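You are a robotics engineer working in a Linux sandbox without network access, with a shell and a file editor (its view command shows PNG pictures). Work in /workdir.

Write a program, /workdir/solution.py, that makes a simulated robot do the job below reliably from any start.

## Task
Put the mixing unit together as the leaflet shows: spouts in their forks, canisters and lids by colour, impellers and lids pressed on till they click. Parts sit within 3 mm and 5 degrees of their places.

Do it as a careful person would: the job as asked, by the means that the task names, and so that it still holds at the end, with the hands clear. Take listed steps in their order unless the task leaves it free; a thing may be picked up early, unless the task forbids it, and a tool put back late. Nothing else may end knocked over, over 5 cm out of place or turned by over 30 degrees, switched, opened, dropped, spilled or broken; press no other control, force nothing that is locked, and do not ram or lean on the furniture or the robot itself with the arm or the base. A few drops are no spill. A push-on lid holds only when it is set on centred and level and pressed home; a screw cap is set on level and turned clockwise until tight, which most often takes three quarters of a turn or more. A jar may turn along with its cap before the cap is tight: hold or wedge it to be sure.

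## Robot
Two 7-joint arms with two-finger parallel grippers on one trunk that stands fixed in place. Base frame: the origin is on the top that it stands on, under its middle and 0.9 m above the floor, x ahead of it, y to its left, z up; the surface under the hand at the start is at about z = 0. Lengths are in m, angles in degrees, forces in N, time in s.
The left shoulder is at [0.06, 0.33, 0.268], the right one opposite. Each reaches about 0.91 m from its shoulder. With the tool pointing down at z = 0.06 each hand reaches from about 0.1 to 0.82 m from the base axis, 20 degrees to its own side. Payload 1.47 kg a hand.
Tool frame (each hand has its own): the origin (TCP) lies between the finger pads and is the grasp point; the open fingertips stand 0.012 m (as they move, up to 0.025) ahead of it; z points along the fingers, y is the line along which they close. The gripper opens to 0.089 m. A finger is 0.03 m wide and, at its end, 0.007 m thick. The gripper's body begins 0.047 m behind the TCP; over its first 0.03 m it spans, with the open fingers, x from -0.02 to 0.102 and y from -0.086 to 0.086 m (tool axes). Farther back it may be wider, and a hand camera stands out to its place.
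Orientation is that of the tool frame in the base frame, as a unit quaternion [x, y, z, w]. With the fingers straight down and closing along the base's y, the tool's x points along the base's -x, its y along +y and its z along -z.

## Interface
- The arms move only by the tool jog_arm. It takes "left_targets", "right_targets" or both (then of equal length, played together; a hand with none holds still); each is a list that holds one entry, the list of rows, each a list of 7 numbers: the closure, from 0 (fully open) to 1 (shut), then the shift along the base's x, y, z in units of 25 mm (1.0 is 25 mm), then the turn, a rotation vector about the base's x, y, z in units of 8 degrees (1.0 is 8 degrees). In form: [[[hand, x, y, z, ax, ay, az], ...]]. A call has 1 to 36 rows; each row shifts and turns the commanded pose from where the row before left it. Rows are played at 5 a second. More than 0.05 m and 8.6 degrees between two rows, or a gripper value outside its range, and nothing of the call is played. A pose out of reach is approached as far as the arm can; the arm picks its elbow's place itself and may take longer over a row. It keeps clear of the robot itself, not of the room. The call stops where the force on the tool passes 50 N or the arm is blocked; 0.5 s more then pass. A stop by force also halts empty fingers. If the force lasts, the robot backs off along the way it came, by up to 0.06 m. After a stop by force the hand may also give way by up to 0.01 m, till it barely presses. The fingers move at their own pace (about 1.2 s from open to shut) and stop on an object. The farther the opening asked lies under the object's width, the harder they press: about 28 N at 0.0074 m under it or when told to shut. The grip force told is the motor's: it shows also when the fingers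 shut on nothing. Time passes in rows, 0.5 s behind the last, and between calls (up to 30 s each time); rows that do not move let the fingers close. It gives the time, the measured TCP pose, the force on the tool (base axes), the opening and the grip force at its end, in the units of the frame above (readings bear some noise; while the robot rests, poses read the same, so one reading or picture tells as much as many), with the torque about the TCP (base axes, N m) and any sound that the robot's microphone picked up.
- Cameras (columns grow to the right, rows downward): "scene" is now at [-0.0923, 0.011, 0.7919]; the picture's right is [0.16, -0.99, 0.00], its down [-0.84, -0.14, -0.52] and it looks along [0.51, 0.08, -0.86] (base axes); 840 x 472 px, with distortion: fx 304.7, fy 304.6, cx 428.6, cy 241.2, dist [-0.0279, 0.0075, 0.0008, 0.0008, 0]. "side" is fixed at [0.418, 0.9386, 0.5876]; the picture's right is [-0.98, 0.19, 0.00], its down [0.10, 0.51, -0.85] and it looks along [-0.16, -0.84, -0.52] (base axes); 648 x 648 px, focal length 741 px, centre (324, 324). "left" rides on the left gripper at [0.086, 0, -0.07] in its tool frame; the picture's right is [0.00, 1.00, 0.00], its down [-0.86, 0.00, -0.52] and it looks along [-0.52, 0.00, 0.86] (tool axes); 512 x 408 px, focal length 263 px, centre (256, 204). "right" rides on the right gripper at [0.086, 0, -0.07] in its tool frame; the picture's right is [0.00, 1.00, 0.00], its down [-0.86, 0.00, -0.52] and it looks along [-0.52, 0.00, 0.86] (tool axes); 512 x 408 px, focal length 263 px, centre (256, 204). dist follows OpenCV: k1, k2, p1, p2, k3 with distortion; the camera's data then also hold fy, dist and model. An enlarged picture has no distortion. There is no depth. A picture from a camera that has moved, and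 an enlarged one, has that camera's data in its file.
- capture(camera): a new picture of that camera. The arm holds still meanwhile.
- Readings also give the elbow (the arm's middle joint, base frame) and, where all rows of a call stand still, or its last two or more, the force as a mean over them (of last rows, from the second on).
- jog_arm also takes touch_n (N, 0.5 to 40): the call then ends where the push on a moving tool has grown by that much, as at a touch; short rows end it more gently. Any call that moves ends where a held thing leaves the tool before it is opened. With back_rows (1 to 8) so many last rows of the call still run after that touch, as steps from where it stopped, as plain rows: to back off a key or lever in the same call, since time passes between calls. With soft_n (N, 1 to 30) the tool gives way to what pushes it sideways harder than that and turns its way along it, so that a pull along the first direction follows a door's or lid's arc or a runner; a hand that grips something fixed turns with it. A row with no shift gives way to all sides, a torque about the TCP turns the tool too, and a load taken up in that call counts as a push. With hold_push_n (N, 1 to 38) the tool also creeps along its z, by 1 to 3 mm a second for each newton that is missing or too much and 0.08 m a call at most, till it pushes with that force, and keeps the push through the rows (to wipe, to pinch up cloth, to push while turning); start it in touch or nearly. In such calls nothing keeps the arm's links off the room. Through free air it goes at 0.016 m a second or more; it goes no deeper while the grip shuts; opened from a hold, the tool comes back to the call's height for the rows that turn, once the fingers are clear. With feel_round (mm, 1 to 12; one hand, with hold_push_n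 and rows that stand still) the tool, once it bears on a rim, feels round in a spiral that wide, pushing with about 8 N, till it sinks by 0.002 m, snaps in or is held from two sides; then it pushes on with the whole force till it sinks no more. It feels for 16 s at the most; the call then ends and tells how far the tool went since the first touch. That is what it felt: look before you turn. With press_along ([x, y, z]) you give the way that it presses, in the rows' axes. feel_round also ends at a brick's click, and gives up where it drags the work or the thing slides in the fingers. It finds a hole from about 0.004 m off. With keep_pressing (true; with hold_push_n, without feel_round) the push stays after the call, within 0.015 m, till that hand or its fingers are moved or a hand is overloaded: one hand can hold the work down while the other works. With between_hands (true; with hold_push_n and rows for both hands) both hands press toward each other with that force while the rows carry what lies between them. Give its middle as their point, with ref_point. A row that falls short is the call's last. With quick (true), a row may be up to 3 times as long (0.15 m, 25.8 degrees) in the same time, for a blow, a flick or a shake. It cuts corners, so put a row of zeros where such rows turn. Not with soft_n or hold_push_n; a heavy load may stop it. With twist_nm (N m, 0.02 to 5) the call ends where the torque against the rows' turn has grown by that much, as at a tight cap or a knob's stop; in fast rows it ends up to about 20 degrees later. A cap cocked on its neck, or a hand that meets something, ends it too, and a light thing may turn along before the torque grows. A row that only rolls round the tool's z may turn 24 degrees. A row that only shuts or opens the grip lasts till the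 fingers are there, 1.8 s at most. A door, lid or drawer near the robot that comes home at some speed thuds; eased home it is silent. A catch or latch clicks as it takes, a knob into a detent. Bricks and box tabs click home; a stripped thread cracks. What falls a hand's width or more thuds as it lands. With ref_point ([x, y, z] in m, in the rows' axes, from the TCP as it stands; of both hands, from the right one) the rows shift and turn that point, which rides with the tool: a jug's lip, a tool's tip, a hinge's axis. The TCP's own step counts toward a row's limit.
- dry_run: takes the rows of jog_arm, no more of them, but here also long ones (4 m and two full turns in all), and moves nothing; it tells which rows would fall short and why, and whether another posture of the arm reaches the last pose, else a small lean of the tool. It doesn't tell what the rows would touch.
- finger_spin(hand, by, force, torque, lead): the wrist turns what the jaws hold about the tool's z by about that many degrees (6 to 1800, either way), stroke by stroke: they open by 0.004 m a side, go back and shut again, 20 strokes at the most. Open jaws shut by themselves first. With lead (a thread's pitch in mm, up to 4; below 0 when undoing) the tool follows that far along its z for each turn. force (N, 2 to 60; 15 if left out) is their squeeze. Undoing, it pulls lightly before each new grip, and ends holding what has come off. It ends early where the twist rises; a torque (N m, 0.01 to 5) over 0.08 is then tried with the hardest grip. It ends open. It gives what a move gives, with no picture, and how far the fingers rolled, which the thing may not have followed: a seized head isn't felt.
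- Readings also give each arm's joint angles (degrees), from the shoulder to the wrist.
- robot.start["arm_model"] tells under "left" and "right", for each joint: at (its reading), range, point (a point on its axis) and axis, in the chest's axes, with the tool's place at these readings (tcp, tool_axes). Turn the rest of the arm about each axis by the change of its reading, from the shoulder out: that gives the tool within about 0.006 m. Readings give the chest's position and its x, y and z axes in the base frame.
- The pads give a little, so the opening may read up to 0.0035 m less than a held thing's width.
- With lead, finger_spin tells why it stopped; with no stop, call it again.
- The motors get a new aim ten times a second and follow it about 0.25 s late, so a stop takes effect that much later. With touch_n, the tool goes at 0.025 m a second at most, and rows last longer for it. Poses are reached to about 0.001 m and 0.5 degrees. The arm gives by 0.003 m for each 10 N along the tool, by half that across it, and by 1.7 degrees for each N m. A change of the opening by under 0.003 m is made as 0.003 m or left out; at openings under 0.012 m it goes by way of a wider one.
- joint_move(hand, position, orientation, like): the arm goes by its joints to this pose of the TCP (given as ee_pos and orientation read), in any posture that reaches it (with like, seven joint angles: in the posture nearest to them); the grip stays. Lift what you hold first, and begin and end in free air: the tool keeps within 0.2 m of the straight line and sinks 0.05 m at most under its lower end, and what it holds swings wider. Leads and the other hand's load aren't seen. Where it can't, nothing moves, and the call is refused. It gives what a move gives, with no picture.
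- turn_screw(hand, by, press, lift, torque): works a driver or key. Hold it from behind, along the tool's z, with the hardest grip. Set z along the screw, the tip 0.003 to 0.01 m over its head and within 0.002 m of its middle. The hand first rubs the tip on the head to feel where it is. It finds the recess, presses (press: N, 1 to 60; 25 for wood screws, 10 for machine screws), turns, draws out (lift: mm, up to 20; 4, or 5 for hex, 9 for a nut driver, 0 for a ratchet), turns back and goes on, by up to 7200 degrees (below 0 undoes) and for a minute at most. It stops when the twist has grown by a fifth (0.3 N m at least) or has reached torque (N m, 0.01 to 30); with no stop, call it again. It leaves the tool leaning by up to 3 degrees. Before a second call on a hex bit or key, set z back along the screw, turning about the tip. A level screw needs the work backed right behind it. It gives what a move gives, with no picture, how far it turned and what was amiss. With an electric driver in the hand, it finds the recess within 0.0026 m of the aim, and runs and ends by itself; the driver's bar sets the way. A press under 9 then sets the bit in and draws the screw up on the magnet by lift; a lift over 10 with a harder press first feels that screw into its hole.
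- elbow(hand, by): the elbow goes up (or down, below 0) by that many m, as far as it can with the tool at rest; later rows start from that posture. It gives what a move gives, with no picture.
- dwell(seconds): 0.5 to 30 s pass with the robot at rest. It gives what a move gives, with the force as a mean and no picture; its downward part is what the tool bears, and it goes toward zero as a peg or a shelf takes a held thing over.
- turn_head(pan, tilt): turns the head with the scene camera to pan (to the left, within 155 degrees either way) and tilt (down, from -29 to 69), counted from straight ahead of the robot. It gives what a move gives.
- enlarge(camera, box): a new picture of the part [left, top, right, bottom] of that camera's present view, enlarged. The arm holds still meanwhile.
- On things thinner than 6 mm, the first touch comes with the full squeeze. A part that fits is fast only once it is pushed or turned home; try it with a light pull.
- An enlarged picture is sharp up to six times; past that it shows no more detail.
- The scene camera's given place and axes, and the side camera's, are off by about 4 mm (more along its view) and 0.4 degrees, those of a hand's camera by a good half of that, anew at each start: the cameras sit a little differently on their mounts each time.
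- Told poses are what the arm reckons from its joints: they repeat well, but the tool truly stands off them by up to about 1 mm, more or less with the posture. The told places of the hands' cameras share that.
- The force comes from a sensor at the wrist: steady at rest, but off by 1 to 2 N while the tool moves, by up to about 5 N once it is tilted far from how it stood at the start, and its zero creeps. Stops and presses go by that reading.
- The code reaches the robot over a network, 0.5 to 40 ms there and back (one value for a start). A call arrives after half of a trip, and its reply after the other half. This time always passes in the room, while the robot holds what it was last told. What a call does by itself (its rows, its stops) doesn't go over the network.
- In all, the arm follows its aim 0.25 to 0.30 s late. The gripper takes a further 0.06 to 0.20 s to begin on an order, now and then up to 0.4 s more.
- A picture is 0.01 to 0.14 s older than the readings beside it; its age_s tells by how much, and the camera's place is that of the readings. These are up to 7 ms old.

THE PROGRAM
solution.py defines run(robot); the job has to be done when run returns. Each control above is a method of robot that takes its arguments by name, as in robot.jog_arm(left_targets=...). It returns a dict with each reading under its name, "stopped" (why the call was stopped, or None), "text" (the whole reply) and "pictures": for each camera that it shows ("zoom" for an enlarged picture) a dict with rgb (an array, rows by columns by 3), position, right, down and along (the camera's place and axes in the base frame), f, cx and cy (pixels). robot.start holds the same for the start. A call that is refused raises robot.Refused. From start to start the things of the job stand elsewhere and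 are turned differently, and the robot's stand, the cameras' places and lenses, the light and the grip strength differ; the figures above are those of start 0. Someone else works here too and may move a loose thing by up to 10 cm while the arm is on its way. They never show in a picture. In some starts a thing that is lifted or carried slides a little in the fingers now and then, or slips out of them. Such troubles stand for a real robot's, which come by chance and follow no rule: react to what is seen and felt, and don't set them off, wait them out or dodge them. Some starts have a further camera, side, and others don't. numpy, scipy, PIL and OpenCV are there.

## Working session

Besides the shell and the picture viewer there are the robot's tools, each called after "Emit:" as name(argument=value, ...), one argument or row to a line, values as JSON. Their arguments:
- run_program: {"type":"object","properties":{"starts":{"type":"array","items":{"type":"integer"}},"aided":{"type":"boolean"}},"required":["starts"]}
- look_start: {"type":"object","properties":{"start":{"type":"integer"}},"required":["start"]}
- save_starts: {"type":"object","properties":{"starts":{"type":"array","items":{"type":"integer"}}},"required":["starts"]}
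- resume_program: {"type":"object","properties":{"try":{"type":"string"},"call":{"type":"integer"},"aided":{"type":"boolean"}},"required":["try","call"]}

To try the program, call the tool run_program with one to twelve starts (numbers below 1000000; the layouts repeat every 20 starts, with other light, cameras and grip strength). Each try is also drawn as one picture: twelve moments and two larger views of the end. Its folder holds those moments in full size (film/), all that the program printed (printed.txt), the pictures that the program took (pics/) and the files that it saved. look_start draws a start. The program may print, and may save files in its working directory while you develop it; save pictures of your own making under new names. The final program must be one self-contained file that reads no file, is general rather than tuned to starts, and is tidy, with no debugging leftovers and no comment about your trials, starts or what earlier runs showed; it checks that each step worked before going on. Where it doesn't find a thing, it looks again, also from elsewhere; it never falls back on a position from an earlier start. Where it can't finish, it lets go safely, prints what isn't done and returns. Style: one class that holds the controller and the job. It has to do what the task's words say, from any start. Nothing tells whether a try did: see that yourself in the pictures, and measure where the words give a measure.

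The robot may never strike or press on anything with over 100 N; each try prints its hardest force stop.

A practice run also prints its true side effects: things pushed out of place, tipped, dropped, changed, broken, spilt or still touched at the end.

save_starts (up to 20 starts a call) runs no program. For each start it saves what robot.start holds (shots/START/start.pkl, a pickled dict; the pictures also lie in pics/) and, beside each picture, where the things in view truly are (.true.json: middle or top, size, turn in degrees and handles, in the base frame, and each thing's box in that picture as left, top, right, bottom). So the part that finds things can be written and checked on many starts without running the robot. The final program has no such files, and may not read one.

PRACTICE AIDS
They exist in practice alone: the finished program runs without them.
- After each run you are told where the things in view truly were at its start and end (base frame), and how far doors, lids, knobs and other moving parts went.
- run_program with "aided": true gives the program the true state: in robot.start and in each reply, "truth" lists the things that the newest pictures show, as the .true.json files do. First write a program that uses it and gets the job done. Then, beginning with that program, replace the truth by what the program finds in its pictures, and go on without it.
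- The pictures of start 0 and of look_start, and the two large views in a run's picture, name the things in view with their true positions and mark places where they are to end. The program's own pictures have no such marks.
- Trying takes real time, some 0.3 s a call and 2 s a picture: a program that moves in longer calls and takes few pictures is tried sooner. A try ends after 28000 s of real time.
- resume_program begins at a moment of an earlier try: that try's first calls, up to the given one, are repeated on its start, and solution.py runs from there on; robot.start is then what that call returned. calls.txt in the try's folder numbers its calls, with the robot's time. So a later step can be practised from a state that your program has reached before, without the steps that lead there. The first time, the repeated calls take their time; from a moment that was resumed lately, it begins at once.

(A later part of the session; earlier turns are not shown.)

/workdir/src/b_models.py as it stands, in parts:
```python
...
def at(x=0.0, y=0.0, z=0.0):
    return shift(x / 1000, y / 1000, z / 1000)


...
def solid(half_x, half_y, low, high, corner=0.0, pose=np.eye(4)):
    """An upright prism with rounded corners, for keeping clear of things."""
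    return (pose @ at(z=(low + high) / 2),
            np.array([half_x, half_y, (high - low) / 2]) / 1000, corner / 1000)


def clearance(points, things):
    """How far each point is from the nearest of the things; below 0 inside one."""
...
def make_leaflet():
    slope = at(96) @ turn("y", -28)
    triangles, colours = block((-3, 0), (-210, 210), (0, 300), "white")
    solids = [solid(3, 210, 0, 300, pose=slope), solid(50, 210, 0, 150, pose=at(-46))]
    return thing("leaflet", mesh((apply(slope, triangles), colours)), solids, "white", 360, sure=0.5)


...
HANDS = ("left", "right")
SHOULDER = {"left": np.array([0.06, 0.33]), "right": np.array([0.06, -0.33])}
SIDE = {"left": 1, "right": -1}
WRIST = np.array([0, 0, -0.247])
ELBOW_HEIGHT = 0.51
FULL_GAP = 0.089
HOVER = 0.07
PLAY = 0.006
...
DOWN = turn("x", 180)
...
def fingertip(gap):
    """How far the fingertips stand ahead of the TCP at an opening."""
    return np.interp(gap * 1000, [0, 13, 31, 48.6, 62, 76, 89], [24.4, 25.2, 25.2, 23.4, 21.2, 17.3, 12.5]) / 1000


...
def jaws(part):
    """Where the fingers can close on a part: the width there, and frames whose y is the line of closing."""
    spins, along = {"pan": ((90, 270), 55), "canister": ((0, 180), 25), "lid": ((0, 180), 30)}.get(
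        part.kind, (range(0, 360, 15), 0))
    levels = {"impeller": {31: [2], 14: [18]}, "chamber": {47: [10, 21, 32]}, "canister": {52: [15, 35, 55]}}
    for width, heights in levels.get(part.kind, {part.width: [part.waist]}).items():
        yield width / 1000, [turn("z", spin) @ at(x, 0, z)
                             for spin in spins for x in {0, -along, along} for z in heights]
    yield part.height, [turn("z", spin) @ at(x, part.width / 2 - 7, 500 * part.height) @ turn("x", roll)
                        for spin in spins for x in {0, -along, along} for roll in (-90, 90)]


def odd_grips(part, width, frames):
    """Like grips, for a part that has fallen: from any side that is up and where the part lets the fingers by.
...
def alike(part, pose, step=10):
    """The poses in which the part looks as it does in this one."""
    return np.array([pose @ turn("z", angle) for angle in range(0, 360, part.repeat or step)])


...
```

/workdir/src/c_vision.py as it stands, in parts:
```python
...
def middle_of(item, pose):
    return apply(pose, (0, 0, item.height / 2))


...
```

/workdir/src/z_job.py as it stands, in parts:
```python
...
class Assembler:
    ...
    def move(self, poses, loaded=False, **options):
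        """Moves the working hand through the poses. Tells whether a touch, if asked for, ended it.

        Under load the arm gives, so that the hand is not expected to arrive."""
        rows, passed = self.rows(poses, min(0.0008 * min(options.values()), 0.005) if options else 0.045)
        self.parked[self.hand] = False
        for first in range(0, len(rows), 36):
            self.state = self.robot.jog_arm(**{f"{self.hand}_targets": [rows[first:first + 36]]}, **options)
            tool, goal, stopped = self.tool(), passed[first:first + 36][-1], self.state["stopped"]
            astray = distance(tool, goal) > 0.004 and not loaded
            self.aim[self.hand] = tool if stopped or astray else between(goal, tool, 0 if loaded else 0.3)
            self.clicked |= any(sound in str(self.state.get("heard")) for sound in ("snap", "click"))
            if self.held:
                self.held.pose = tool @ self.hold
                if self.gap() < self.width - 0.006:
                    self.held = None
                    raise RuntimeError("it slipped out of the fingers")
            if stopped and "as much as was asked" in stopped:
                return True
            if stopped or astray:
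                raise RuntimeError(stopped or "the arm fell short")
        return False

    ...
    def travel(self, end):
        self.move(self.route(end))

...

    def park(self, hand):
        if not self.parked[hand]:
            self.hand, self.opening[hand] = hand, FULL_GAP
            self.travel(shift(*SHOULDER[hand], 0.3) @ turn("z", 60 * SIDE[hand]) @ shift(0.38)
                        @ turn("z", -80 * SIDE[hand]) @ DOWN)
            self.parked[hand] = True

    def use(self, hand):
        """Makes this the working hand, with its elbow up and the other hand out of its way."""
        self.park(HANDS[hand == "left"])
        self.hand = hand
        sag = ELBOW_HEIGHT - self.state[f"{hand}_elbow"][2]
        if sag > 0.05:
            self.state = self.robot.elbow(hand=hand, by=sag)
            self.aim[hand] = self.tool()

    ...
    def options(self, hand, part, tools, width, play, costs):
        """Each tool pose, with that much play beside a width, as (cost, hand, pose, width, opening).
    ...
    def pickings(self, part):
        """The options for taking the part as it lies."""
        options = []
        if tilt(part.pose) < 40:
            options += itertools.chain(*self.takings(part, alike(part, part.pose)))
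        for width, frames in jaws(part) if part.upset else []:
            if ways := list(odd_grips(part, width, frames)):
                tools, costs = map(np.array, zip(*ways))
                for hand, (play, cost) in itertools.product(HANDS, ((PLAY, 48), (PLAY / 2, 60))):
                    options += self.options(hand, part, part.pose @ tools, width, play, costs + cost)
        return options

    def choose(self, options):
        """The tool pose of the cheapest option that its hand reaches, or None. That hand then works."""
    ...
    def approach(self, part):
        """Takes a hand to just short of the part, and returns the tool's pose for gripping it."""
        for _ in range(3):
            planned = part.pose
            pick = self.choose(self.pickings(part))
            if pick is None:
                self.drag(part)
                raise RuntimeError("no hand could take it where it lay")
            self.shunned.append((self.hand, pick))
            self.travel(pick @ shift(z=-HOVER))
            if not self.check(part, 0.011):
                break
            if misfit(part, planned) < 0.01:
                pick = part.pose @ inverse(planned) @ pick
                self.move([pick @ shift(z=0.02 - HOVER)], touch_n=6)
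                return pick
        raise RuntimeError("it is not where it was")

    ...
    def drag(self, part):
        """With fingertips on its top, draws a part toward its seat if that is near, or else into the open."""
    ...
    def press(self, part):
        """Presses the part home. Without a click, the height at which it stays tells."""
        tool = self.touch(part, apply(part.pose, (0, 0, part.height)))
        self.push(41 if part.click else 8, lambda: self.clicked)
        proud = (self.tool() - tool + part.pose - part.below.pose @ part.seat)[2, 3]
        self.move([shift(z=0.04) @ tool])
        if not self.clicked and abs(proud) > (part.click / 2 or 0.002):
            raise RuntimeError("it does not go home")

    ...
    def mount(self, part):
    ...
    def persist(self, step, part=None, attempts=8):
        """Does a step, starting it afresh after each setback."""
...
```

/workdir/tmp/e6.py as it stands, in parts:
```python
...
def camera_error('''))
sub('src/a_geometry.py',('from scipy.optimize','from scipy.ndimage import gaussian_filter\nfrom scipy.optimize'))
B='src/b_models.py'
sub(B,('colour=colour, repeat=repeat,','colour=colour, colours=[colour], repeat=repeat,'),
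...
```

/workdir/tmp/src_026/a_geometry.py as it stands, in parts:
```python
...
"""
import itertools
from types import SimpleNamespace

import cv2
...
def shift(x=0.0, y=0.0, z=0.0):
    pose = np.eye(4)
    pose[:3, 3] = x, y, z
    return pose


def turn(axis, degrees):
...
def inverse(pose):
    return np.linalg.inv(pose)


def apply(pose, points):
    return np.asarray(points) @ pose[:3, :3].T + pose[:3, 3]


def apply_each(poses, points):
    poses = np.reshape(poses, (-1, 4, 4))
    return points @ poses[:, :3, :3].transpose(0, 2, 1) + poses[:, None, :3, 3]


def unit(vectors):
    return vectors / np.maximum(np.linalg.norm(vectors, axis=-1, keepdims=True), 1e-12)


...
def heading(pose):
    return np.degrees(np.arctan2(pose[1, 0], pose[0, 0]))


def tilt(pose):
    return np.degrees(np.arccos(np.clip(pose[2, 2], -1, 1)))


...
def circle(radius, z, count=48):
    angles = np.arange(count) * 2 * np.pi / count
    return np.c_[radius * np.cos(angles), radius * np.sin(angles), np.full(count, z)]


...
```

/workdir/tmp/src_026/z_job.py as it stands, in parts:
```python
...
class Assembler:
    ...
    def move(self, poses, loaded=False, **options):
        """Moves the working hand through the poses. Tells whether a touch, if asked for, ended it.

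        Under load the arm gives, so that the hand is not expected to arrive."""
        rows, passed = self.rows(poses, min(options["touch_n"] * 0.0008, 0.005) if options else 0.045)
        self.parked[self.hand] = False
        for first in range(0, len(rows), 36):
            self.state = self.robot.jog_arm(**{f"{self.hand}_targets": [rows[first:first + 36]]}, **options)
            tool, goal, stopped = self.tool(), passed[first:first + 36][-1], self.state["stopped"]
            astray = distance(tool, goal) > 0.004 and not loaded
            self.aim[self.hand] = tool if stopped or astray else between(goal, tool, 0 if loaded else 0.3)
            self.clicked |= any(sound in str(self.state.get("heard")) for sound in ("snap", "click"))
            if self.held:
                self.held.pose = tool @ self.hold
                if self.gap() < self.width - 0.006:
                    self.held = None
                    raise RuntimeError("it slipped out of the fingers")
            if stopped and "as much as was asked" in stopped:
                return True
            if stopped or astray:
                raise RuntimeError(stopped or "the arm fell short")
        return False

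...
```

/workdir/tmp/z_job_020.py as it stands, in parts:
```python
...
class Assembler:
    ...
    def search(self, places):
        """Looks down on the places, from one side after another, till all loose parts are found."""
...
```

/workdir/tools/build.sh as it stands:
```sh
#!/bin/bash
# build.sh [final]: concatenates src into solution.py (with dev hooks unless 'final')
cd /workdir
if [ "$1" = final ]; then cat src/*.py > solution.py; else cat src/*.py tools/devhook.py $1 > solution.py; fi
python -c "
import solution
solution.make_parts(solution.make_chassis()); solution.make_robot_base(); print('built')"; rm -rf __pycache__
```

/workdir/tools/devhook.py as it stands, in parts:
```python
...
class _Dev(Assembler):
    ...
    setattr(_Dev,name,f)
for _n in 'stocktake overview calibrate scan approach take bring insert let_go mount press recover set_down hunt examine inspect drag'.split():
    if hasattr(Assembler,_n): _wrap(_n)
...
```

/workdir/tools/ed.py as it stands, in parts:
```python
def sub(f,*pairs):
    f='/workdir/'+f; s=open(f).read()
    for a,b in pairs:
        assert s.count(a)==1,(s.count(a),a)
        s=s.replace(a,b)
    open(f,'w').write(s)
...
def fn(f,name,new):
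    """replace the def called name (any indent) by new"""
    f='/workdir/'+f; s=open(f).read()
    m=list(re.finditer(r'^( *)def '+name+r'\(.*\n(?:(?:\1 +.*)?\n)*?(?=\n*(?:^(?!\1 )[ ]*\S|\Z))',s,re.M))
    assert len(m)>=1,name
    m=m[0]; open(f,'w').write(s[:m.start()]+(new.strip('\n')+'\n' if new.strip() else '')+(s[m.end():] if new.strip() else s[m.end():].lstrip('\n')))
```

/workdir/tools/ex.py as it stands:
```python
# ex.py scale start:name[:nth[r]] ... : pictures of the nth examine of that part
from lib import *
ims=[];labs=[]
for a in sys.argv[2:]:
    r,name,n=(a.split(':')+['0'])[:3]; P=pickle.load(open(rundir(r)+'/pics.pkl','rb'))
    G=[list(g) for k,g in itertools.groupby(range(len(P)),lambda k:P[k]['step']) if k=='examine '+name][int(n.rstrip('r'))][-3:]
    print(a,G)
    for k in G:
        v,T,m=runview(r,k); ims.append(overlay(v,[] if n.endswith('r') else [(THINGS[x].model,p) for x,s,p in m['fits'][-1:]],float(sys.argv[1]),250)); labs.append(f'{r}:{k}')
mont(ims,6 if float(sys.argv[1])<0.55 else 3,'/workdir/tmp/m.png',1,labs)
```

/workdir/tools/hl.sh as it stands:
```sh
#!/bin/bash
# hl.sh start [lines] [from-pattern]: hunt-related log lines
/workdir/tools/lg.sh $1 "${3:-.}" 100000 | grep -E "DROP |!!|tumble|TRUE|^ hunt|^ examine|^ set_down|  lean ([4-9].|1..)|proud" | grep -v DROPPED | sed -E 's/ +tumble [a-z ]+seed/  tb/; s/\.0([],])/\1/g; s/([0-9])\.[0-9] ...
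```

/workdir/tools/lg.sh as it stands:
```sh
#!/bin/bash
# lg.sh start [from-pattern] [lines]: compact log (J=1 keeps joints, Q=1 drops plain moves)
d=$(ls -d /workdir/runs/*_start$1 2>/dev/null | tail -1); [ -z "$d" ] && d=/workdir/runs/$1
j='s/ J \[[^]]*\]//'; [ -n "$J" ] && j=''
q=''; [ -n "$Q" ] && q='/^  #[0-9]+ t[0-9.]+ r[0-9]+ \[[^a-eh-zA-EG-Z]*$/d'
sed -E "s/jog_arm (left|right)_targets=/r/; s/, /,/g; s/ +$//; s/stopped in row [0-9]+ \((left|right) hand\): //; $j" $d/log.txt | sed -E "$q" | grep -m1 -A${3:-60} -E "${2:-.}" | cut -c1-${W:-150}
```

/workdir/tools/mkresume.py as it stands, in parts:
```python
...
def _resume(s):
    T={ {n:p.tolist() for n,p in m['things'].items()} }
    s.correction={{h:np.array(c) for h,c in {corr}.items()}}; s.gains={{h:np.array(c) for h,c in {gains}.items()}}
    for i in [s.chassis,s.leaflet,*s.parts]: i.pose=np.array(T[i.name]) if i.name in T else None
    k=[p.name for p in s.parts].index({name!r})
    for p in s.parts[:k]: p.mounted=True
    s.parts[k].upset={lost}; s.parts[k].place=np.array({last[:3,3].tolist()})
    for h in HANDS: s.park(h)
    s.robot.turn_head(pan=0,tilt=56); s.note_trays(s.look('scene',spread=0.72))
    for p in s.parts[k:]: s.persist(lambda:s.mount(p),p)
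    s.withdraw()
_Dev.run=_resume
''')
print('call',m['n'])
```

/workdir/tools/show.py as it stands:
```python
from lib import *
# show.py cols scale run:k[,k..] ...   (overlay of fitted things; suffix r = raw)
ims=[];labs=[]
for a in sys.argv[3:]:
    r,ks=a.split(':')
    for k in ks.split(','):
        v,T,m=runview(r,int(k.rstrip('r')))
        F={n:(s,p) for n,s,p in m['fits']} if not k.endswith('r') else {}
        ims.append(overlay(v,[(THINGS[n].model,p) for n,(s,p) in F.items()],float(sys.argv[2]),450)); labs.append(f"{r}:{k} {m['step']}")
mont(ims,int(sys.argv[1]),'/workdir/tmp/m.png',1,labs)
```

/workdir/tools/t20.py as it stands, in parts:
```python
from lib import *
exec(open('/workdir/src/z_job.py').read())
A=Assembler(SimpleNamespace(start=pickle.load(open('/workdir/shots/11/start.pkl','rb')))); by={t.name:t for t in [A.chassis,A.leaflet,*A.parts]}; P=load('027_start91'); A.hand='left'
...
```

```bash
cd /workdir/tools && python - <<'E'
from ed import *
f='src/z_job.py'
sub(f,('min(0.0008 * min(options.values()), 0.005) if options','min(options["touch_n"] * 0.0008, 0.005) if options'),
("                self.drag(part)\n","                self.shove(part)\n"),
('''        tool = self.touch(part, apply(part.pose, (0, 0, part.height)))
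''','''        tool = self.touch(part, apply(part.pose, (0, 0, part.height)))
        if tool is None:
            raise RuntimeError("no hand can get at it")
'''))
fn(f,'touch','''
    def touch(self, part, point, way=(0, 0)):
        """Lowers the tips of the shut fingers by touch to a point, from where they have room to go on that way.

        Returns the tool's pose that has them at the point, or None if no hand gets there."""
        spins, leans = np.transpose([*itertools.product(range(-180, 180, 15), (0, -25, 25))])
        tools = shift(*point) @ [turn("z", heading(self.tool()) + spin) @ turn("y", lean)
                                 @ shift(-0.015 * np.sign(lean), 0, fingertip(0)) @ DOWN
                                 for spin, lean in zip(spins, leans)]
        room = np.min([self.room(part, shift(*step) @ tools, 0) for step in np.linspace(0, way, 4)], axis=0)
        costs = np.where(room > 0.1 * np.linalg.norm(way) - 0.001, np.abs(spins) / 30 + np.abs(leans), np.inf)
        tool = self.choose(option for hand in HANDS
                           for option in self.options(hand, part, tools, 0, 0, costs + 4 * (hand != self.hand)))
        if tool is not None:
            self.travel(shift(z=0.025) @ tool)
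            self.move([shift(z=0.01) @ tool])
            self.move([shift(z=-0.005) @ tool], touch_n=3)
        return tool
''')
fn(f,'drag','''
    def strokes(self, part):
        """Ways to shift a part with the fingertips, the best first: where they come down, and how they go on.

        If it is near its seat, it is drawn there by its top. Otherwise it is pushed into the open."""
        corners, middle, others = apply(part.pose, part.corners), middle_of(part, part.pose), self.others(part)
        top = corners[corners[:, 2] > corners[:, 2].max() - 0.002].mean(0)
        top[:2] += (middle - top)[:2] / 4
        seats = alike(part, part.below.pose @ part.seat) @ inverse(part.pose)
        way = min(apply_each(seats, top[None])[:, 0] - top, key=np.linalg.norm)
        if np.linalg.norm(way) < 0.03 and tilt(part.pose) < 30:
            yield top, way[:2]
        ways = circle(0.06, 0, 24)
        space = clearance(corners + ways[:, None], others)
        free = space.min(1) > min(0, clearance(corners, others).min()) - 0.004
        space = np.minimum(space, np.abs(clearance(corners + ways[:, None], self.trays))).mean(1)
        ways = ways[free][np.argsort(-space[free])]
        for way in ways:
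            yield middle + (np.min((corners - middle) @ unit(way)) - 0.02) * unit(way), way[:2]
        for way in ways:
            yield top, way[:2] / 2

    def shove(self, part):
        """Shifts a part that can't be taken where it lies."""
        part.upset = True
        for point, way in self.strokes(part):
            tool = self.touch(part, point, way)
            if tool is not None:
                start = shift(z=-0.002) @ self.tool() if self.state["stopped"] else tool
                self.move([start], loaded=True)
                self.move([shift(*way) @ start], loaded=True, touch_n=12)
                self.move([shift(z=0.03) @ self.aim[self.hand]])
                return
''')
sub('tools/devhook.py',("inspect drag","inspect shove"))
sub('tools/mkresume.py',("    for p in s.parts[k:]: s.persist(lambda:s.mount(p),p)\n","    try:\n        for p in s.parts[k:]: s.persist(lambda:s.mount(p),p)\n    except RuntimeError: print('gave up')\n"))
E
python mkresume.py 027_start99 "tea lid" lost && ./build.sh tmp/rh.py
```

```text
call 349
built
```

Emit:
resume_program(
  try="027_start99",
  call=348,
  aided=true,
)

```text
start 99: the program ran to its end; ended at 973 s after 194 calls; force stops 0; side effects: none; picture: runs/033_start99/film.png
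truly, at the start (base frame, m): mixer chassis middle [0.27, 0.06, 0.063], turned -90.0 degrees; mixer drip pan middle [0.185, 0.377, 0.014], turned -97.0 degrees; blue whipper chamber middle [0.194, -0.118, 0.025], turned -36.0 degrees; white mixer funnel middle [0.293, -0.125, 0.023], turned -90.0 degrees; black steam cover middle [0.393, -0.122, 0.012], turned 173.0 degrees; green tea canister middle [0.331, 0.33, 0.039], turned -90.0 degrees; blue whipper chamber middle [0.204, -0.215, 0.025], turned -90.0 degrees; white mixer funnel middle [0.293, -0.212, 0.023], turned -90.0 degrees; black steam cover middle [0.384, -0.229, 0.012], turned 84.0 degrees; brown coffee canister middle [0.331, 0.243, 0.039], turned -90.0 degrees; red impeller middle [0.15, -0.273, 0.015], turned 136.0 degrees; green canister lid middle [0.36, -0.3, 0.012], turned -90.0 degrees; red impeller middle [0.232, -0.306, 0.015], turned -66.0 degrees; brown canister lid middle [0.316, 0.431, 0.012], turned 81.0 degrees; mixing unit leaflet middle [0.555, -0.23, 0.133], turned -90.0 degrees; samosa middle [0.52, 0.115, 0.032], turned 90.0 degrees
truly, at the end (base frame, m): mixer chassis middle [0.27, 0.06, 0.063], turned -90.0 degrees; mixer drip pan middle [0.182, 0.06, 0.018], turned -90.0 degrees; blue whipper chamber middle [0.231, 0.01, 0.061], turned -90.0 degrees; white mixer funnel middle [0.252, 0.01, 0.093], turned -30.0 degrees; black steam cover middle [0.252, 0.009, 0.114], turned -38.0 degrees; green tea canister middle [0.31, 0.111, 0.151], turned -90.0 degrees; blue whipper chamber middle [0.231, 0.11, 0.061], turned -90.0 degrees; white mixer funnel middle [0.252, 0.109, 0.093], turned 19.0 degrees; black steam cover middle [0.252, 0.109, 0.114], turned -166.0 degrees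; brown coffee canister middle [0.31, 0.011, 0.151], turned -90.0 degrees; red impeller middle [0.252, 0.01, 0.059], turned -71.0 degrees; green canister lid middle [0.464, -0.058, 0.024], turned -2.0 degrees; brown canister lid middle [0.316, 0.431, 0.012], turned 81.0 degrees; chai jug middle [0.25, 0.641, 0.05], turned 90.0 degrees; sugar bowl middle [0.23, 0.8, 0.019], turned 90.0 degrees; sugar cube middle [0.216, 0.8, 0.01], turned 130.0 degrees
tea lid: no hand could take it where it lay
tea lid: no hand could take it where it lay
tea lid: no hand could take it where it lay
tea lid: no hand could take it where it lay
tea lid: no hand could take it where it lay
tea lid: no hand could take it where it lay
tea lid: no hand could take it where it lay
tea lid: no hand could take it where it lay
gave up
```

```bash
cd /workdir/tools; grep -E "^ shove|TRUE|touch_n=(3|12)|dry" ../runs/033_start99/log.txt | sed -E 's/ J \[[^]]*\]//; s/jog_arm|_targets//g' | cut -c1-170 | head -24; python ex.py 0.7 "99:tea lid:2"; cp ../tmp/m.png ../tmp/m1.png; python show.py 1 0.7 99:0r;  python - <<'E'
import cv2,numpy as np
a=cv2.imread('/workdir/tmp/m1.png');b=cv2.imread('/workdir/tmp/m.png')
h=max(a.shape[0],b.shape[0]); p=lambda i:np.pad(i,((0,h-i.shape[0]),(0,0),(0,0)))
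cv2.imwrite('/workdir/tmp/m.png',np.hstack([p(b),p(a[:,:720])]))
E
```

```text
    TRUE [0.457, -0.072, 0.026] yaw 0.0 tilt 129 mine [0.4561, -0.0724, 0.0255]
 shove tea lid right
  #24 t594.5  right=7 touch_n=3 [467.0, -70.7, 74.1] F [-0.2, 1.2, -0.7] g 0.0 stopped in row 7 (right hand): TOUCH 
  #26 t597.2  right=7 touch_n=12 [459.1, -42.4, 72.1] F [0.4, 0.7, -0.3] g 0.0  
    TRUE [0.455, -0.07, 0.024] yaw 0.0 tilt 135 mine [0.4551, -0.0695, 0.0249]
 shove tea lid left
  #56 t660.8  left=7 touch_n=3 [468.2, -71.4, 72.8] F [0.4, 0.4, 1.4] g 0.0 stopped in row 7 (left hand): TOUCH 
  #58 t663.2  left=6 touch_n=12 [459.7, -42.9, 70.8] F [0.5, 0.0, 1.0] g 0.0  
    TRUE [0.452, -0.069, 0.023] yaw 0.0 tilt 141 mine [0.4527, -0.0671, 0.0219]
 shove tea lid left
  #84 t712.2  left=7 touch_n=3 [408.2, -110.0, 45.3] F [-0.3, -0.2, 0.9] g 0.0  
  #86 t716.1  left=13 touch_n=12 [451.0, -68.8, 52.9] F [-2.4, -1.9, 4.4] g 0.0  
    TRUE [0.464, -0.058, 0.024] yaw -2.0 tilt 137 mine [0.4647, -0.0572, 0.0243]
 shove tea lid left
    TRUE [0.464, -0.058, 0.024] yaw -2.0 tilt 137 mine [0.4647, -0.0571, 0.0238]
 shove tea lid left
    TRUE [0.464, -0.058, 0.024] yaw -2.0 tilt 137 mine [0.4648, -0.0573, 0.0243]
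 shove tea lid left
    TRUE [0.464, -0.058, 0.024] yaw -2.0 tilt 137 mine [0.4685, -0.0575, 0.0201]
 shove tea lid left
    TRUE [0.464, -0.058, 0.024] yaw -2.0 tilt 137 mine [0.4649, -0.057, 0.0242]
 shove tea lid left
99:tea lid:2 [18]
```

View /workdir/tmp/m.png

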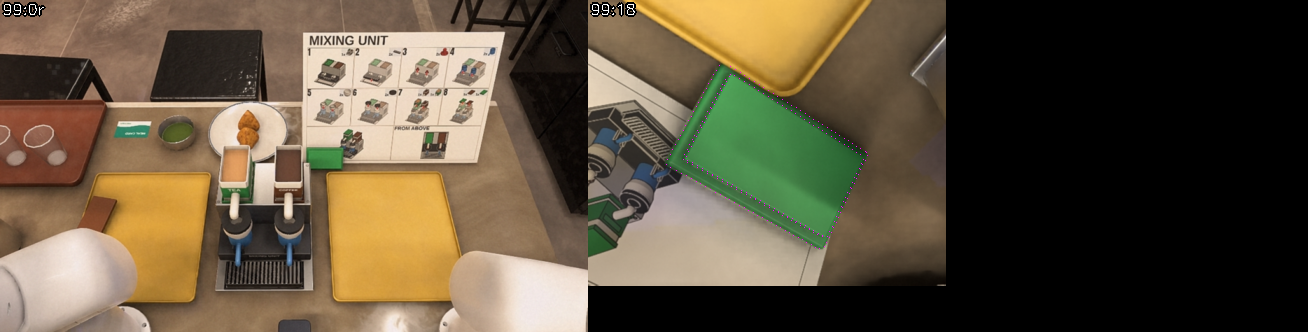

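```bash
cd /workdir/tools && python - <<'E'
from ed import *
sub('src/b_models.py',
("solid(3, 210, 0, 300, pose=slope)","solid(30, 210, 0, 300, pose=slope @ at(-27))"),
('''for x in {0, -along, along} for roll in (-90, 90)]
''','''for x in {0, -along, along} for roll in (-90, 90)]
    if part.kind == "lid":
        yield np.ptp(part.corners[:, 0]), [turn("z", spin + 90) @ at(z=part.waist) for spin in spins]
'''))
sub('src/z_job.py',
('''                tools, costs = map(np.array, zip(*ways))
''','''                tools, costs = map(np.array, zip(*ways))
                costs += 30 * (width + PLAY > FULL_GAP)
'''),
('''        for way in ways:
            yield middle + (np.min((corners - middle) @ unit(way)) - 0.02) * unit(way), way[:2]
''','''        for aside, way in itertools.product((0, -0.012, 0.012), ways):
            behind = 0.02 - np.min((corners - middle) @ unit(way))
            yield middle - behind * unit(way) + np.cross(unit(way), (0, 0, aside)), way[:2]
'''))
E
./build.sh tmp/rh.py
```

```text
built
```

Emit:
resume_program(
  try="027_start99",
  call=348,
  aided=true,
)

```text
start 99: the program ran to its end; ended at 852 s after 163 calls; force stops 0; side effects: none; picture: runs/034_start99/film.png
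truly, at the start (base frame, m): mixer chassis middle [0.27, 0.06, 0.063], turned -90.0 degrees; mixer drip pan middle [0.185, 0.377, 0.014], turned -97.0 degrees; blue whipper chamber middle [0.194, -0.118, 0.025], turned -36.0 degrees; white mixer funnel middle [0.293, -0.125, 0.023], turned -90.0 degrees; black steam cover middle [0.393, -0.122, 0.012], turned 173.0 degrees; green tea canister middle [0.331, 0.33, 0.039], turned -90.0 degrees; blue whipper chamber middle [0.204, -0.215, 0.025], turned -90.0 degrees; white mixer funnel middle [0.293, -0.212, 0.023], turned -90.0 degrees; black steam cover middle [0.384, -0.229, 0.012], turned 84.0 degrees; brown coffee canister middle [0.331, 0.243, 0.039], turned -90.0 degrees; red impeller middle [0.15, -0.273, 0.015], turned 136.0 degrees; green canister lid middle [0.36, -0.3, 0.012], turned -90.0 degrees; red impeller middle [0.232, -0.306, 0.015], turned -66.0 degrees; brown canister lid middle [0.316, 0.431, 0.012], turned 81.0 degrees; mixing unit leaflet middle [0.555, -0.23, 0.133], turned -90.0 degrees; samosa middle [0.52, 0.115, 0.032], turned 90.0 degrees
truly, at the end (base frame, m): mixer chassis middle [0.27, 0.06, 0.063], turned -90.0 degrees; mixer drip pan middle [0.182, 0.06, 0.018], turned -90.0 degrees; blue whipper chamber middle [0.231, 0.01, 0.061], turned -90.0 degrees; white mixer funnel middle [0.252, 0.01, 0.093], turned -30.0 degrees; black steam cover middle [0.252, 0.009, 0.114], turned -38.0 degrees; green tea canister middle [0.31, 0.11, 0.151], turned -90.0 degrees; blue whipper chamber middle [0.231, 0.11, 0.061], turned -90.0 degrees; white mixer funnel middle [0.252, 0.109, 0.093], turned 19.0 degrees; black steam cover middle [0.252, 0.109, 0.114], turned -166.0 degrees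; brown coffee canister middle [0.31, 0.01, 0.151], turned -90.0 degrees; red impeller middle [0.252, 0.01, 0.059], turned -71.0 degrees; green canister lid middle [0.334, 0.11, 0.188], turned -91.0 degrees; brown canister lid middle [0.334, 0.01, 0.188], turned -90.0 degrees; chai jug middle [0.25, 0.641, 0.05], turned 90.0 degrees; sugar bowl middle [0.23, 0.8, 0.019], turned 90.0 degrees; teaspoon middle [0.36, 0.761, 0.002], turned 105.0 degrees
```

```bash
cd /workdir/tools; ./hl.sh 99 40 | grep -v "^ hunt\|^ examine"
```

```text
  tb [455,-72,30] ev 104 0.85 (450,-72,29 h89 t50) T130 7.3s
  tb [456,-73,25] ev 218 0.74 (450,-72,30 h89 t50) T129 7.3s
    TRUE [0.457,-0.072,0.026] yaw 0 tilt 129 mine [0.456,-0.0726,0.0256]
    lean 132
 set_down tea lid left
  tb [279,307,42] ev 82 0.74 (285,302,30 h59 t89) T89 7.3s
  tb [279,306,31] ev 200 0.69 (285,302,30 h59 t89) T90 8.7s
    TRUE [0.279,0.306,0.031] yaw -30 tilt 90 mine [0.279,0.306,0.0308]
    lean 90
 set_down tea lid left
  tb [301,-203,26] ev 98 0.90 (299,-206,2 h88 t1) T2 6.1s
  tb [299,-206,10] ev 293 0.90 (299,-206,3 h88 t0) T0 6.2s
    TRUE [0,-0.206,0.012] yaw 179 tilt 0 mine [0.2992,-0.2067,0.0108]
```

```bash
cd /workdir; for s in 82 85 98; do grep -E "!! (something|the arm)" -B5 -A9 runs/027_start$s/log.txt | grep -E "!!|touch_n|reg|disc|dry|jog" | sed -E 's/jog_arm|_targets//g; s/ F \[[^]]*\]//' | cut -c1-190 | grep -B4 -A3 "!!" ; done; grep -A25 "fingers' way" runs/027_start8[25]/log.txt | grep disc | cut -c1-120
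```

```text
    reg tea chamber 0.77 d [0.1 0.2 0.0 0.0 0.0 0.2]
  #142 t244.1  right=5 touch_n=6 [266.2, -130.5, 98.3] g 0.0592 J [107, -54, -62, 164, -67, 64, -82]  
  #143 t246.6  right=13 touch_n=5 [272.6, -130.0, 70.0] g 0.0592 J [110, -50, -70, 165, -74, 58, -80] stopped in row 10 (right hand): TOUCH 
  #144 t247.7  right=6 touch_n=5 [272.4, -129.6, 69.5] g 0.0592 J [109, -50, -70, 165, -74, 57, -80] stopped in row 3 (right hand): TOUCH 
 !! something is in the fingers' way
  #146 t248.8  right=3 [257.6, -130.8, 136.5] g 0.0592 J [105, -60, -52, 164, -60, 71, -85]  
  #147 t254.8  right=24 [249.6, -660.3, 300.1] g 0.0888 J [33, -62, -57, 119, -49, 102, -35]  
  #149 t260.1  left=24 [398.1, 31.2, 328.5] g 0.0888 J [38, -6, 3, 106, 0, 79, 0]  
    reg coffee cover 0.77 d [-0.2 0.3 0.0 0.0 0.0 0.0]
  #257 t432.6  right=5 touch_n=6 [379.5, -161.1, 82.5] g 0.0668 J [26, -5, 2, 150, 0, 35, 27]  
  #258 t435.7  right=13 touch_n=5 [379.4, -161.2, 39.6] g 0.0668 J [26, 2, 2, 152, 0, 26, 28] stopped in row 13 (right hand): TOUCH 
  #259 t436.7  right=2 touch_n=5 [380.1, -160.5, 39.6] g 0.0668 J [26, 2, 2, 152, 0, 26, 28] stopped in row 2 (right hand): TOUCH 
 !! something is in the fingers' way
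  #261 t437.9  right=3 [378.6, -161.8, 108.5] g 0.0668 J [26, -10, 2, 149, 0, 40, 28]  
  #262 t442.0  right=16 [249.2, -659.5, 299.2] g 0.0888 J [-4, -30, -45, 124, -21, 79, -60]  
  #265 t447.0  left=17 [405.1, 116.5, 328.6] g 0.0888 J [-118, 16, 154, 115, -7, 79, 6]  
--
    reg tea canister 0.85 d [0.4 -1.0 -0.5 0.0 0.1 0.4]
  #303 dry {'left hand would fall short': 'row 2 (row 2: joint 1, 7 at its end (1 is at the shoulder); short by 0.037 m and 1.0 degrees; another posture of the arm reaches the last pose)'}
  #304 dry {'left hand would fall short': 'row 1 (row 1: joint 1, 7 at its end (1 is at the shoulder); short by 0.047 m and 1.0 degrees; another posture of the arm reaches the last pose)'}
  #305 t510.3  left=2 [355.4, 381.3, 90.9] g 0.052 J [-174, 20, 162, 161, -9, 38, 176]  {'left hand out of reach, approached as far as the arm can': 'row 1 (row 1: joint 1, 7 at its end (1 i
 !! the arm fell short
  #307 t511.6  left=3 [356.3, 383.4, 160.5] g 0.052 J [-175, 30, 164, 155, -8, 54, 176]  
  #309 t519.4  left=36 [361.3, 220.1, 218.4] g 0.052 J [-90, 57, 126, 142, -44, 83, -22]  
  #310 t522.8  left=14 [336.5, 160.2, 228.9] g 0.052 J [-66, 71, 124, 138, -52, 96, -99]  
  #81 t157.3  right=3 [250.4, -262.4, 108.1] g 0.0139 J [38, -54, -24, 176, -23, 58, 136]  
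  #83 t165.2  right=36 [280.5, 111.2, 183.2] g 0.0139 J [174, -25, -103, 115, -28, 62, -68]  
  #84 t166.2  right=5 [271.6, 129.6, 183.7] g 0.0139 J [176, -45, -93, 110, -48, 74, -64]  {'right hand out of reach, approached as far as the arm can': 'row 2 (row 2: joint 1 at its end (1 
 !! the arm fell short
  #86 t167.6  right=3 [270.5, 130.3, 253.9] g 0.0139 J [175, -42, -87, 103, -42, 82, -67]  
  #87 dry {'right hand would fall short': 'row 2, 3, 4, 5 (row 2: joint 1 at its end (1 is at the shoulder); short by 0.053 m and 9.0 degrees; another posture of the arm reaches the last pos
  #88 dry {'right hand would fall short': 'row 2, 3, 4, 5 (row 2: joint 1 at its end (1 is at the shoulder); short by 0.053 m and 0.0 degrees; another posture of the arm reaches the last pos
runs/027_start82/log.txt-    disc tea chamber 0.76 (246.5,-116.4,0.0 h-179.3 t0.0) 1.8s
runs/027_start85/log.txt-    disc coffee cover 0.64 (382.0,-98.3,4.0 h0.0 t0.0) 0.2s
```

```bash
cd /workdir; python - <<'E'
import glob,re,numpy as np
for d in sorted(glob.glob('runs/02[247]_*')):
    L=open(d+'/log.txt').read().split('\n')
    dry=sum('dry' in l and 'joint 1' in l for l in L); jog=sum('jog' in l and 'out of reach' in l for l in L)
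    park=[]
    for l in L:
        g=re.search(r'(left|right)_targets=\d+ \[2[45]\d\.\d, -?6[56]\d\.\d.* J \[(.*?)\]',l)
        if g:
            j=[int(x) for x in g[2].split(',')]
            if abs(j[0])>70: park.append(g[1][0]+str(j[:3]).replace(' ',''))
    if dry or jog or park: print(d[6:8]+d[14:],'dry',dry,'jog',jog,'elbow calls',sum(' elbow ' in l for l in L),*list(dict.fromkeys(park))[:5])
E
grep -E "left_targets|hand=left" runs/027_start85/log.txt | grep -B9 "#265 " | sed -E 's/jog_arm|_targets//g; s/ F \[[^]]*\]//' | cut -c1-130;  grep -E "right_targets|hand=right" runs/027_start98/log.txt | grep -B11 "#83 " | sed -E 's/jog_arm|_targets//g; s/ F \[[^]]*\]//' | cut -c1-130
```

```text
2274 dry 0 jog 1 elbow calls 4 r[87,22,-152] r[85,23,-151] r[85,23,-150]
2279 dry 0 jog 6 elbow calls 2
2466 dry 0 jog 1 elbow calls 6
2467 dry 7 jog 1 elbow calls 8 l[-146,64,124] l[-156,51,123] l[-157,51,123] l[-152,56,123] l[-165,42,125]
2781 dry 0 jog 0 elbow calls 3 r[81,23,-147]
2785 dry 2 jog 1 elbow calls 5 l[-151,58,123] l[-157,50,123] l[-160,48,124] l[-160,49,124] l[-159,48,124]
2789 dry 0 jog 0 elbow calls 31 l[80,24,-147] l[88,22,-153] r[88,22,-153] l[81,23,-147] r[89,22,-154]
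2791 dry 1 jog 0 elbow calls 3 l[89,22,-154] l[88,22,-153] l[87,22,-153] l[82,23,-148]
2798 dry 6 jog 1 elbow calls 1
2799 dry 0 jog 0 elbow calls 5 l[89,22,-154]
  #240 t402.5  left=3 [381.5, -74.2, 104.0] g 0.0552 J [-86, -24, 135, 115, 23, 49, 56]  
  #242 t408.9  left=29 [251.1, 160.4, 186.4] g 0.0552 J [-84, 62, 134, 156, -40, 80, -91]  
  #244 t412.2  left=7 touch_n=6 [249.1, 159.7, 156.2] g 0.0552 J [-84, 61, 130, 160, -44, 75, -90]  
  #246 t416.2  left=8 touch_n=4 [250.2, 160.2, 136.1] g 0.0552 J [-84, 60, 127, 162, -47, 71, -90]  
  #247 t416.9  left=1 [250.1, 160.2, 136.2] g 0.0552 J [-84, 60, 127, 162, -47, 71, -90]  
  #248 t418.0  left=1 [250.0, 160.2, 136.1] g 0.0631 J [-84, 60, 127, 162, -47, 71, -90]  
  #250 t419.1  left=2 [250.1, 159.8, 181.3] g 0.0631 J [-83, 63, 134, 157, -41, 79, -90]  
  #252 t425.8  left=23 [249.2, 659.2, 300.5] g 0.0888 J [-151, 58, 123, 120, -46, 98, -38]  
  #263 t443.0 elbow hand=left by=0.06420000000000003 [249.2, 659.2, 300.5] g 0.0888 J [-166, 42, 125, 122, -33, 86, -50]  
  #265 t447.0  left=17 [405.1, 116.5, 328.6] g 0.0888 J [-118, 16, 154, 115, -7, 79, 6]  
  #23 t51.4  right=16 [308.6, 82.0, 236.2] g 0.0887 J [73, 2, -14, 114, 0, 65, 94]  
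  #26 t54.9  right=12 [368.5, -99.5, 236.7] g 0.0887 J [71, -19, -31, 132, -11, 65, 9]  
  #28 t66.7  right=17 [249.8, -658.7, 300.3] g 0.0887 J [24, -52, -57, 121, -42, 93, -41]  
  #37 t84.5  right=24 [251.8, -94.7, 186.2] g 0.0887 J [89, -38, -35, 152, -23, 63, -47]  
  #39 t92.1  right=24 [250.1, -659.1, 300.5] g 0.0887 J [25, -53, -57, 121, -42, 94, -42]  
  #71 t144.1  right=1 [250.3, -658.8, 300.3] g 0.0255 J [25, -53, -57, 121, -42, 93, -41]  
  #73 t148.5  right=19 [252.3, -260.1, 107.3] g 0.0255 J [20, -51, 0, 177, 0, 54, 120]  
  #75 t150.6  right=5 touch_n=6 [251.1, -261.8, 87.3] g 0.0255 J [20, -47, 0, 179, 0, 48, 120]  
  #76 t153.8  right=13 touch_n=5 [251.0, -261.9, 38.1] g 0.0255 J [37, -33, -29, 181, -30, 33, 138]  
  #78 t155.7  right=1 [251.1, -261.9, 38.2] g 0.0139 J [37, -33, -29, 181, -30, 33, 138]  
  #81 t157.3  right=3 [250.4, -262.4, 108.1] g 0.0139 J [38, -54, -24, 176, -23, 58, 136]  
  #83 t165.2  right=36 [280.5, 111.2, 183.2] g 0.0139 J [174, -25, -103, 115, -28, 62, -68]  
```

```bash
cd /workdir/tools && python - <<'E'
from ed import *
sub('src/a_geometry.py',("import itertools\n","import itertools\nfrom contextlib import suppress\n"))
sub('src/b_models.py',("ELBOW_HEIGHT = 0.51\n","ELBOW_HEIGHT = 0.51\nPARKED_JOINTS = [0, -32, -48, 123, -23, 80, -59]\n"))
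fn('src/z_job.py','park','''
    def park(self, hand):
        """Takes a hand aside, and there unwinds its shoulder if that has drifted toward its stop."""
        if self.parked[hand]:
            return
        self.hand, self.opening[hand] = hand, FULL_GAP
        self.travel(shift(*SHOULDER[hand], 0.3) @ turn("z", 60 * SIDE[hand]) @ shift(0.38)
                    @ turn("z", -80 * SIDE[hand]) @ DOWN)
        if abs(self.state[f"{hand}_joint angles"][0]) > 70:
            with suppress(self.robot.Refused):
                self.state = self.robot.joint_move(hand=hand, position=self.state[f"{hand}_ee_pos"],
                                                   orientation=self.state[f"{hand}_orientation"], like=PARKED_JOINTS)
                self.aim[hand] = self.tool()
        self.parked[hand] = True
''')
E
cat > ../tmp/jm.py <<'E'

def _t(s):
    s.park('left'); print(s.state['text'][:900])
    s.use('left'); s.travel(shift(0.35,0.38,0.25)@DOWN); s.park('left')
_Dev.run=_t
E
./build.sh tmp/jm.py
```

```text
built
```

Emit:
resume_program(
  try="027_start85",
  call=252,
)

```text
start 85: the program ran to its end; ended at 438 s after 8 calls; force stops 0; side effects: none; picture: runs/035_start85/film.png
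truly, at the start (base frame, m): mixer chassis middle [0.27, 0.11, 0.063], turned -90.0 degrees; mixer drip pan middle [0.195, 0.36, 0.014], turned -90.0 degrees; blue whipper chamber middle [0.204, -0.08, 0.025], turned -90.0 degrees; white mixer funnel middle [0.293, -0.075, 0.023], turned -90.0 degrees; black steam cover middle [0.38, -0.075, 0.012], turned -90.0 degrees; green tea canister middle [0.331, 0.38, 0.039], turned -90.0 degrees; blue whipper chamber middle [0.204, -0.165, 0.025], turned -90.0 degrees; white mixer funnel middle [0.293, -0.162, 0.023], turned -90.0 degrees; black steam cover middle [0.38, -0.162, 0.012], turned -90.0 degrees; brown coffee canister middle [0.331, 0.293, 0.039], turned -90.0 degrees; red impeller middle [0.174, -0.254, 0.015], turned -145.0 degrees; green canister lid middle [0.36, -0.25, 0.012], turned -90.0 degrees; red impeller middle [0.265, -0.247, 0.015], turned -90.0 degrees; brown canister lid middle [0.355, 0.467, 0.012], turned -90.0 degrees; mixing unit leaflet middle [0.555, -0.18, 0.133], turned -90.0 degrees; yellow draining tray middle [0.28, -0.16, 0.006], turned -90.0 degrees
truly, at the end (base frame, m): mixer chassis middle [0.27, 0.11, 0.063], turned -90.0 degrees; mixer drip pan middle [0.183, 0.11, 0.018], turned 90.0 degrees; blue whipper chamber middle [0.231, 0.059, 0.061], turned -90.0 degrees; white mixer funnel middle [0.252, 0.059, 0.093], turned 71.0 degrees; black steam cover middle [0.251, 0.161, 0.114], turned 80.0 degrees; green tea canister middle [0.331, 0.38, 0.039], turned -90.0 degrees; blue whipper chamber middle [0.231, 0.16, 0.061], turned -90.0 degrees; white mixer funnel middle [0.251, 0.161, 0.093], turned 100.0 degrees; black steam cover middle [0.38, -0.162, 0.012], turned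 -90.0 degrees; brown coffee canister middle [0.331, 0.293, 0.039], turned -90.0 degrees; red impeller middle [0.252, 0.06, 0.059], turned 135.0 degrees; green canister lid middle [0.36, -0.25, 0.012], turned -90.0 degrees; red impeller middle [0.252, 0.16, 0.059], turned 176.0 degrees; brown canister lid middle [0.355, 0.467, 0.012], turned -90.0 degrees; chai jug middle [0.25, 0.691, 0.05], turned 90.0 degrees; sugar cube middle [0.243, 0.836, 0.01], turned 90.0 degrees
time: 431.3
left_ee_pos: [0.2509, 0.6592, 0.2998]
left_orientation: [0.984, -0.176, -0.003, 0.001]
left_wrist_force: [-0.2, -0.6, 0.2]
left_wrist_torque: [0.08, -0.01, -0.02]
left_finger_gap: 0.0888
left_finger_force: 0.0
left_joint angles: [-0.6, -30.6, -47.2, 123.1, -22.5, 79.9, -59.5]
left_elbow: [-0.0589, 0.3667, 0.538]
right_ee_pos: [0.2493, -0.6588, 0.2984]
right_orientation: [0.985, 0.174, 0.0, -0.001]
right_wrist_force: [-0.3, 0.1, -0.4]
right_wrist_torque: [-0.01, -0.06, -0.01]
right_finger_gap: 0.0888
right_finger_force: 0.0
right_joint angles: [-0.9, -31.1, -47.2, 123.6, -22.6, 79.6, -59.2]
right_elbow: [-0.0611, -0.3672, 0.537]
chest position: [0.0001, 0.0001, 0.2682]
chest axes: [[1.0, 0.0, 0.0], [0.0, 1.0, 0.0], [0.0, 0.0, 1.0]]
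head pan, tilt: [0.0, 56.0]
```

```bash
cd /workdir; cut -c1-330 $(ls -d runs/*_start85 | tail -1)/log.txt
```

```text
  #1 t427.1 jog_arm left_targets=3 [250.5, 659.3, 300.3] F [0.2, -0.5, 0.4] g 0.0888 J [-150, 58, 123, 120, -46, 98, -38]  
  #2 t431.3 joint_move hand=left position=[0.2505, 0.6593, 0.3003] orientation=[0.984, -0.176, -0.002, 0.0] like=[0, -32, -48, 123, -23, 80, -59] [250.9, 659.2, 299.8] F [-0.2, -0.6, 0.2] g 0.0888 J [-1, -31, -47, 123, -22, 80, -60]  
  #3 t432.4 jog_arm right_targets=3 [249.8, -659.7, 299.7] F [-0.1, 0.1, -0.5] g 0.0888 J [-1, -31, -47, 123, -22, 80, -59]  
  #4 t435.1 jog_arm left_targets=10 [349.9, 379.5, 250.2] F [-0.3, -0.2, 0.3] g 0.0888 J [4, -37, -11, 145, -7, 71, -3]  
  #5 t438.3 jog_arm left_targets=10 [250.3, 658.6, 300.6] F [0.0, 0.1, 0.4] g 0.0888 J [-2, -31, -46, 124, -22, 79, -60]  
END mounted 0 sim 438.3 real 17 cpu 1
```

```bash
cd /workdir; rm -rf tmp/src_036; cp -r src tmp/src_036; tools/build.sh; tail -8 solution.py | cut -c1-80; df -h . | tail -1
```

```text
built
for _n in 'stocktake overview calibrate scan approach take bring insert let_go m
    if hasattr(Assembler,_n): _wrap(_n)
def run(robot):
    t=time.time(); _A[0]=A=_Dev(_Robot(robot)); A._step=''
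    try: A.run()
    except Exception: _log(traceback.format_exc()); print('CRASH')
    finally:
        pickle.dump(_PICS,open('pics.pkl','wb')); _log('END mounted',sum(p.mount
/dev/vda        252G  4.5G   77G   6% /
```

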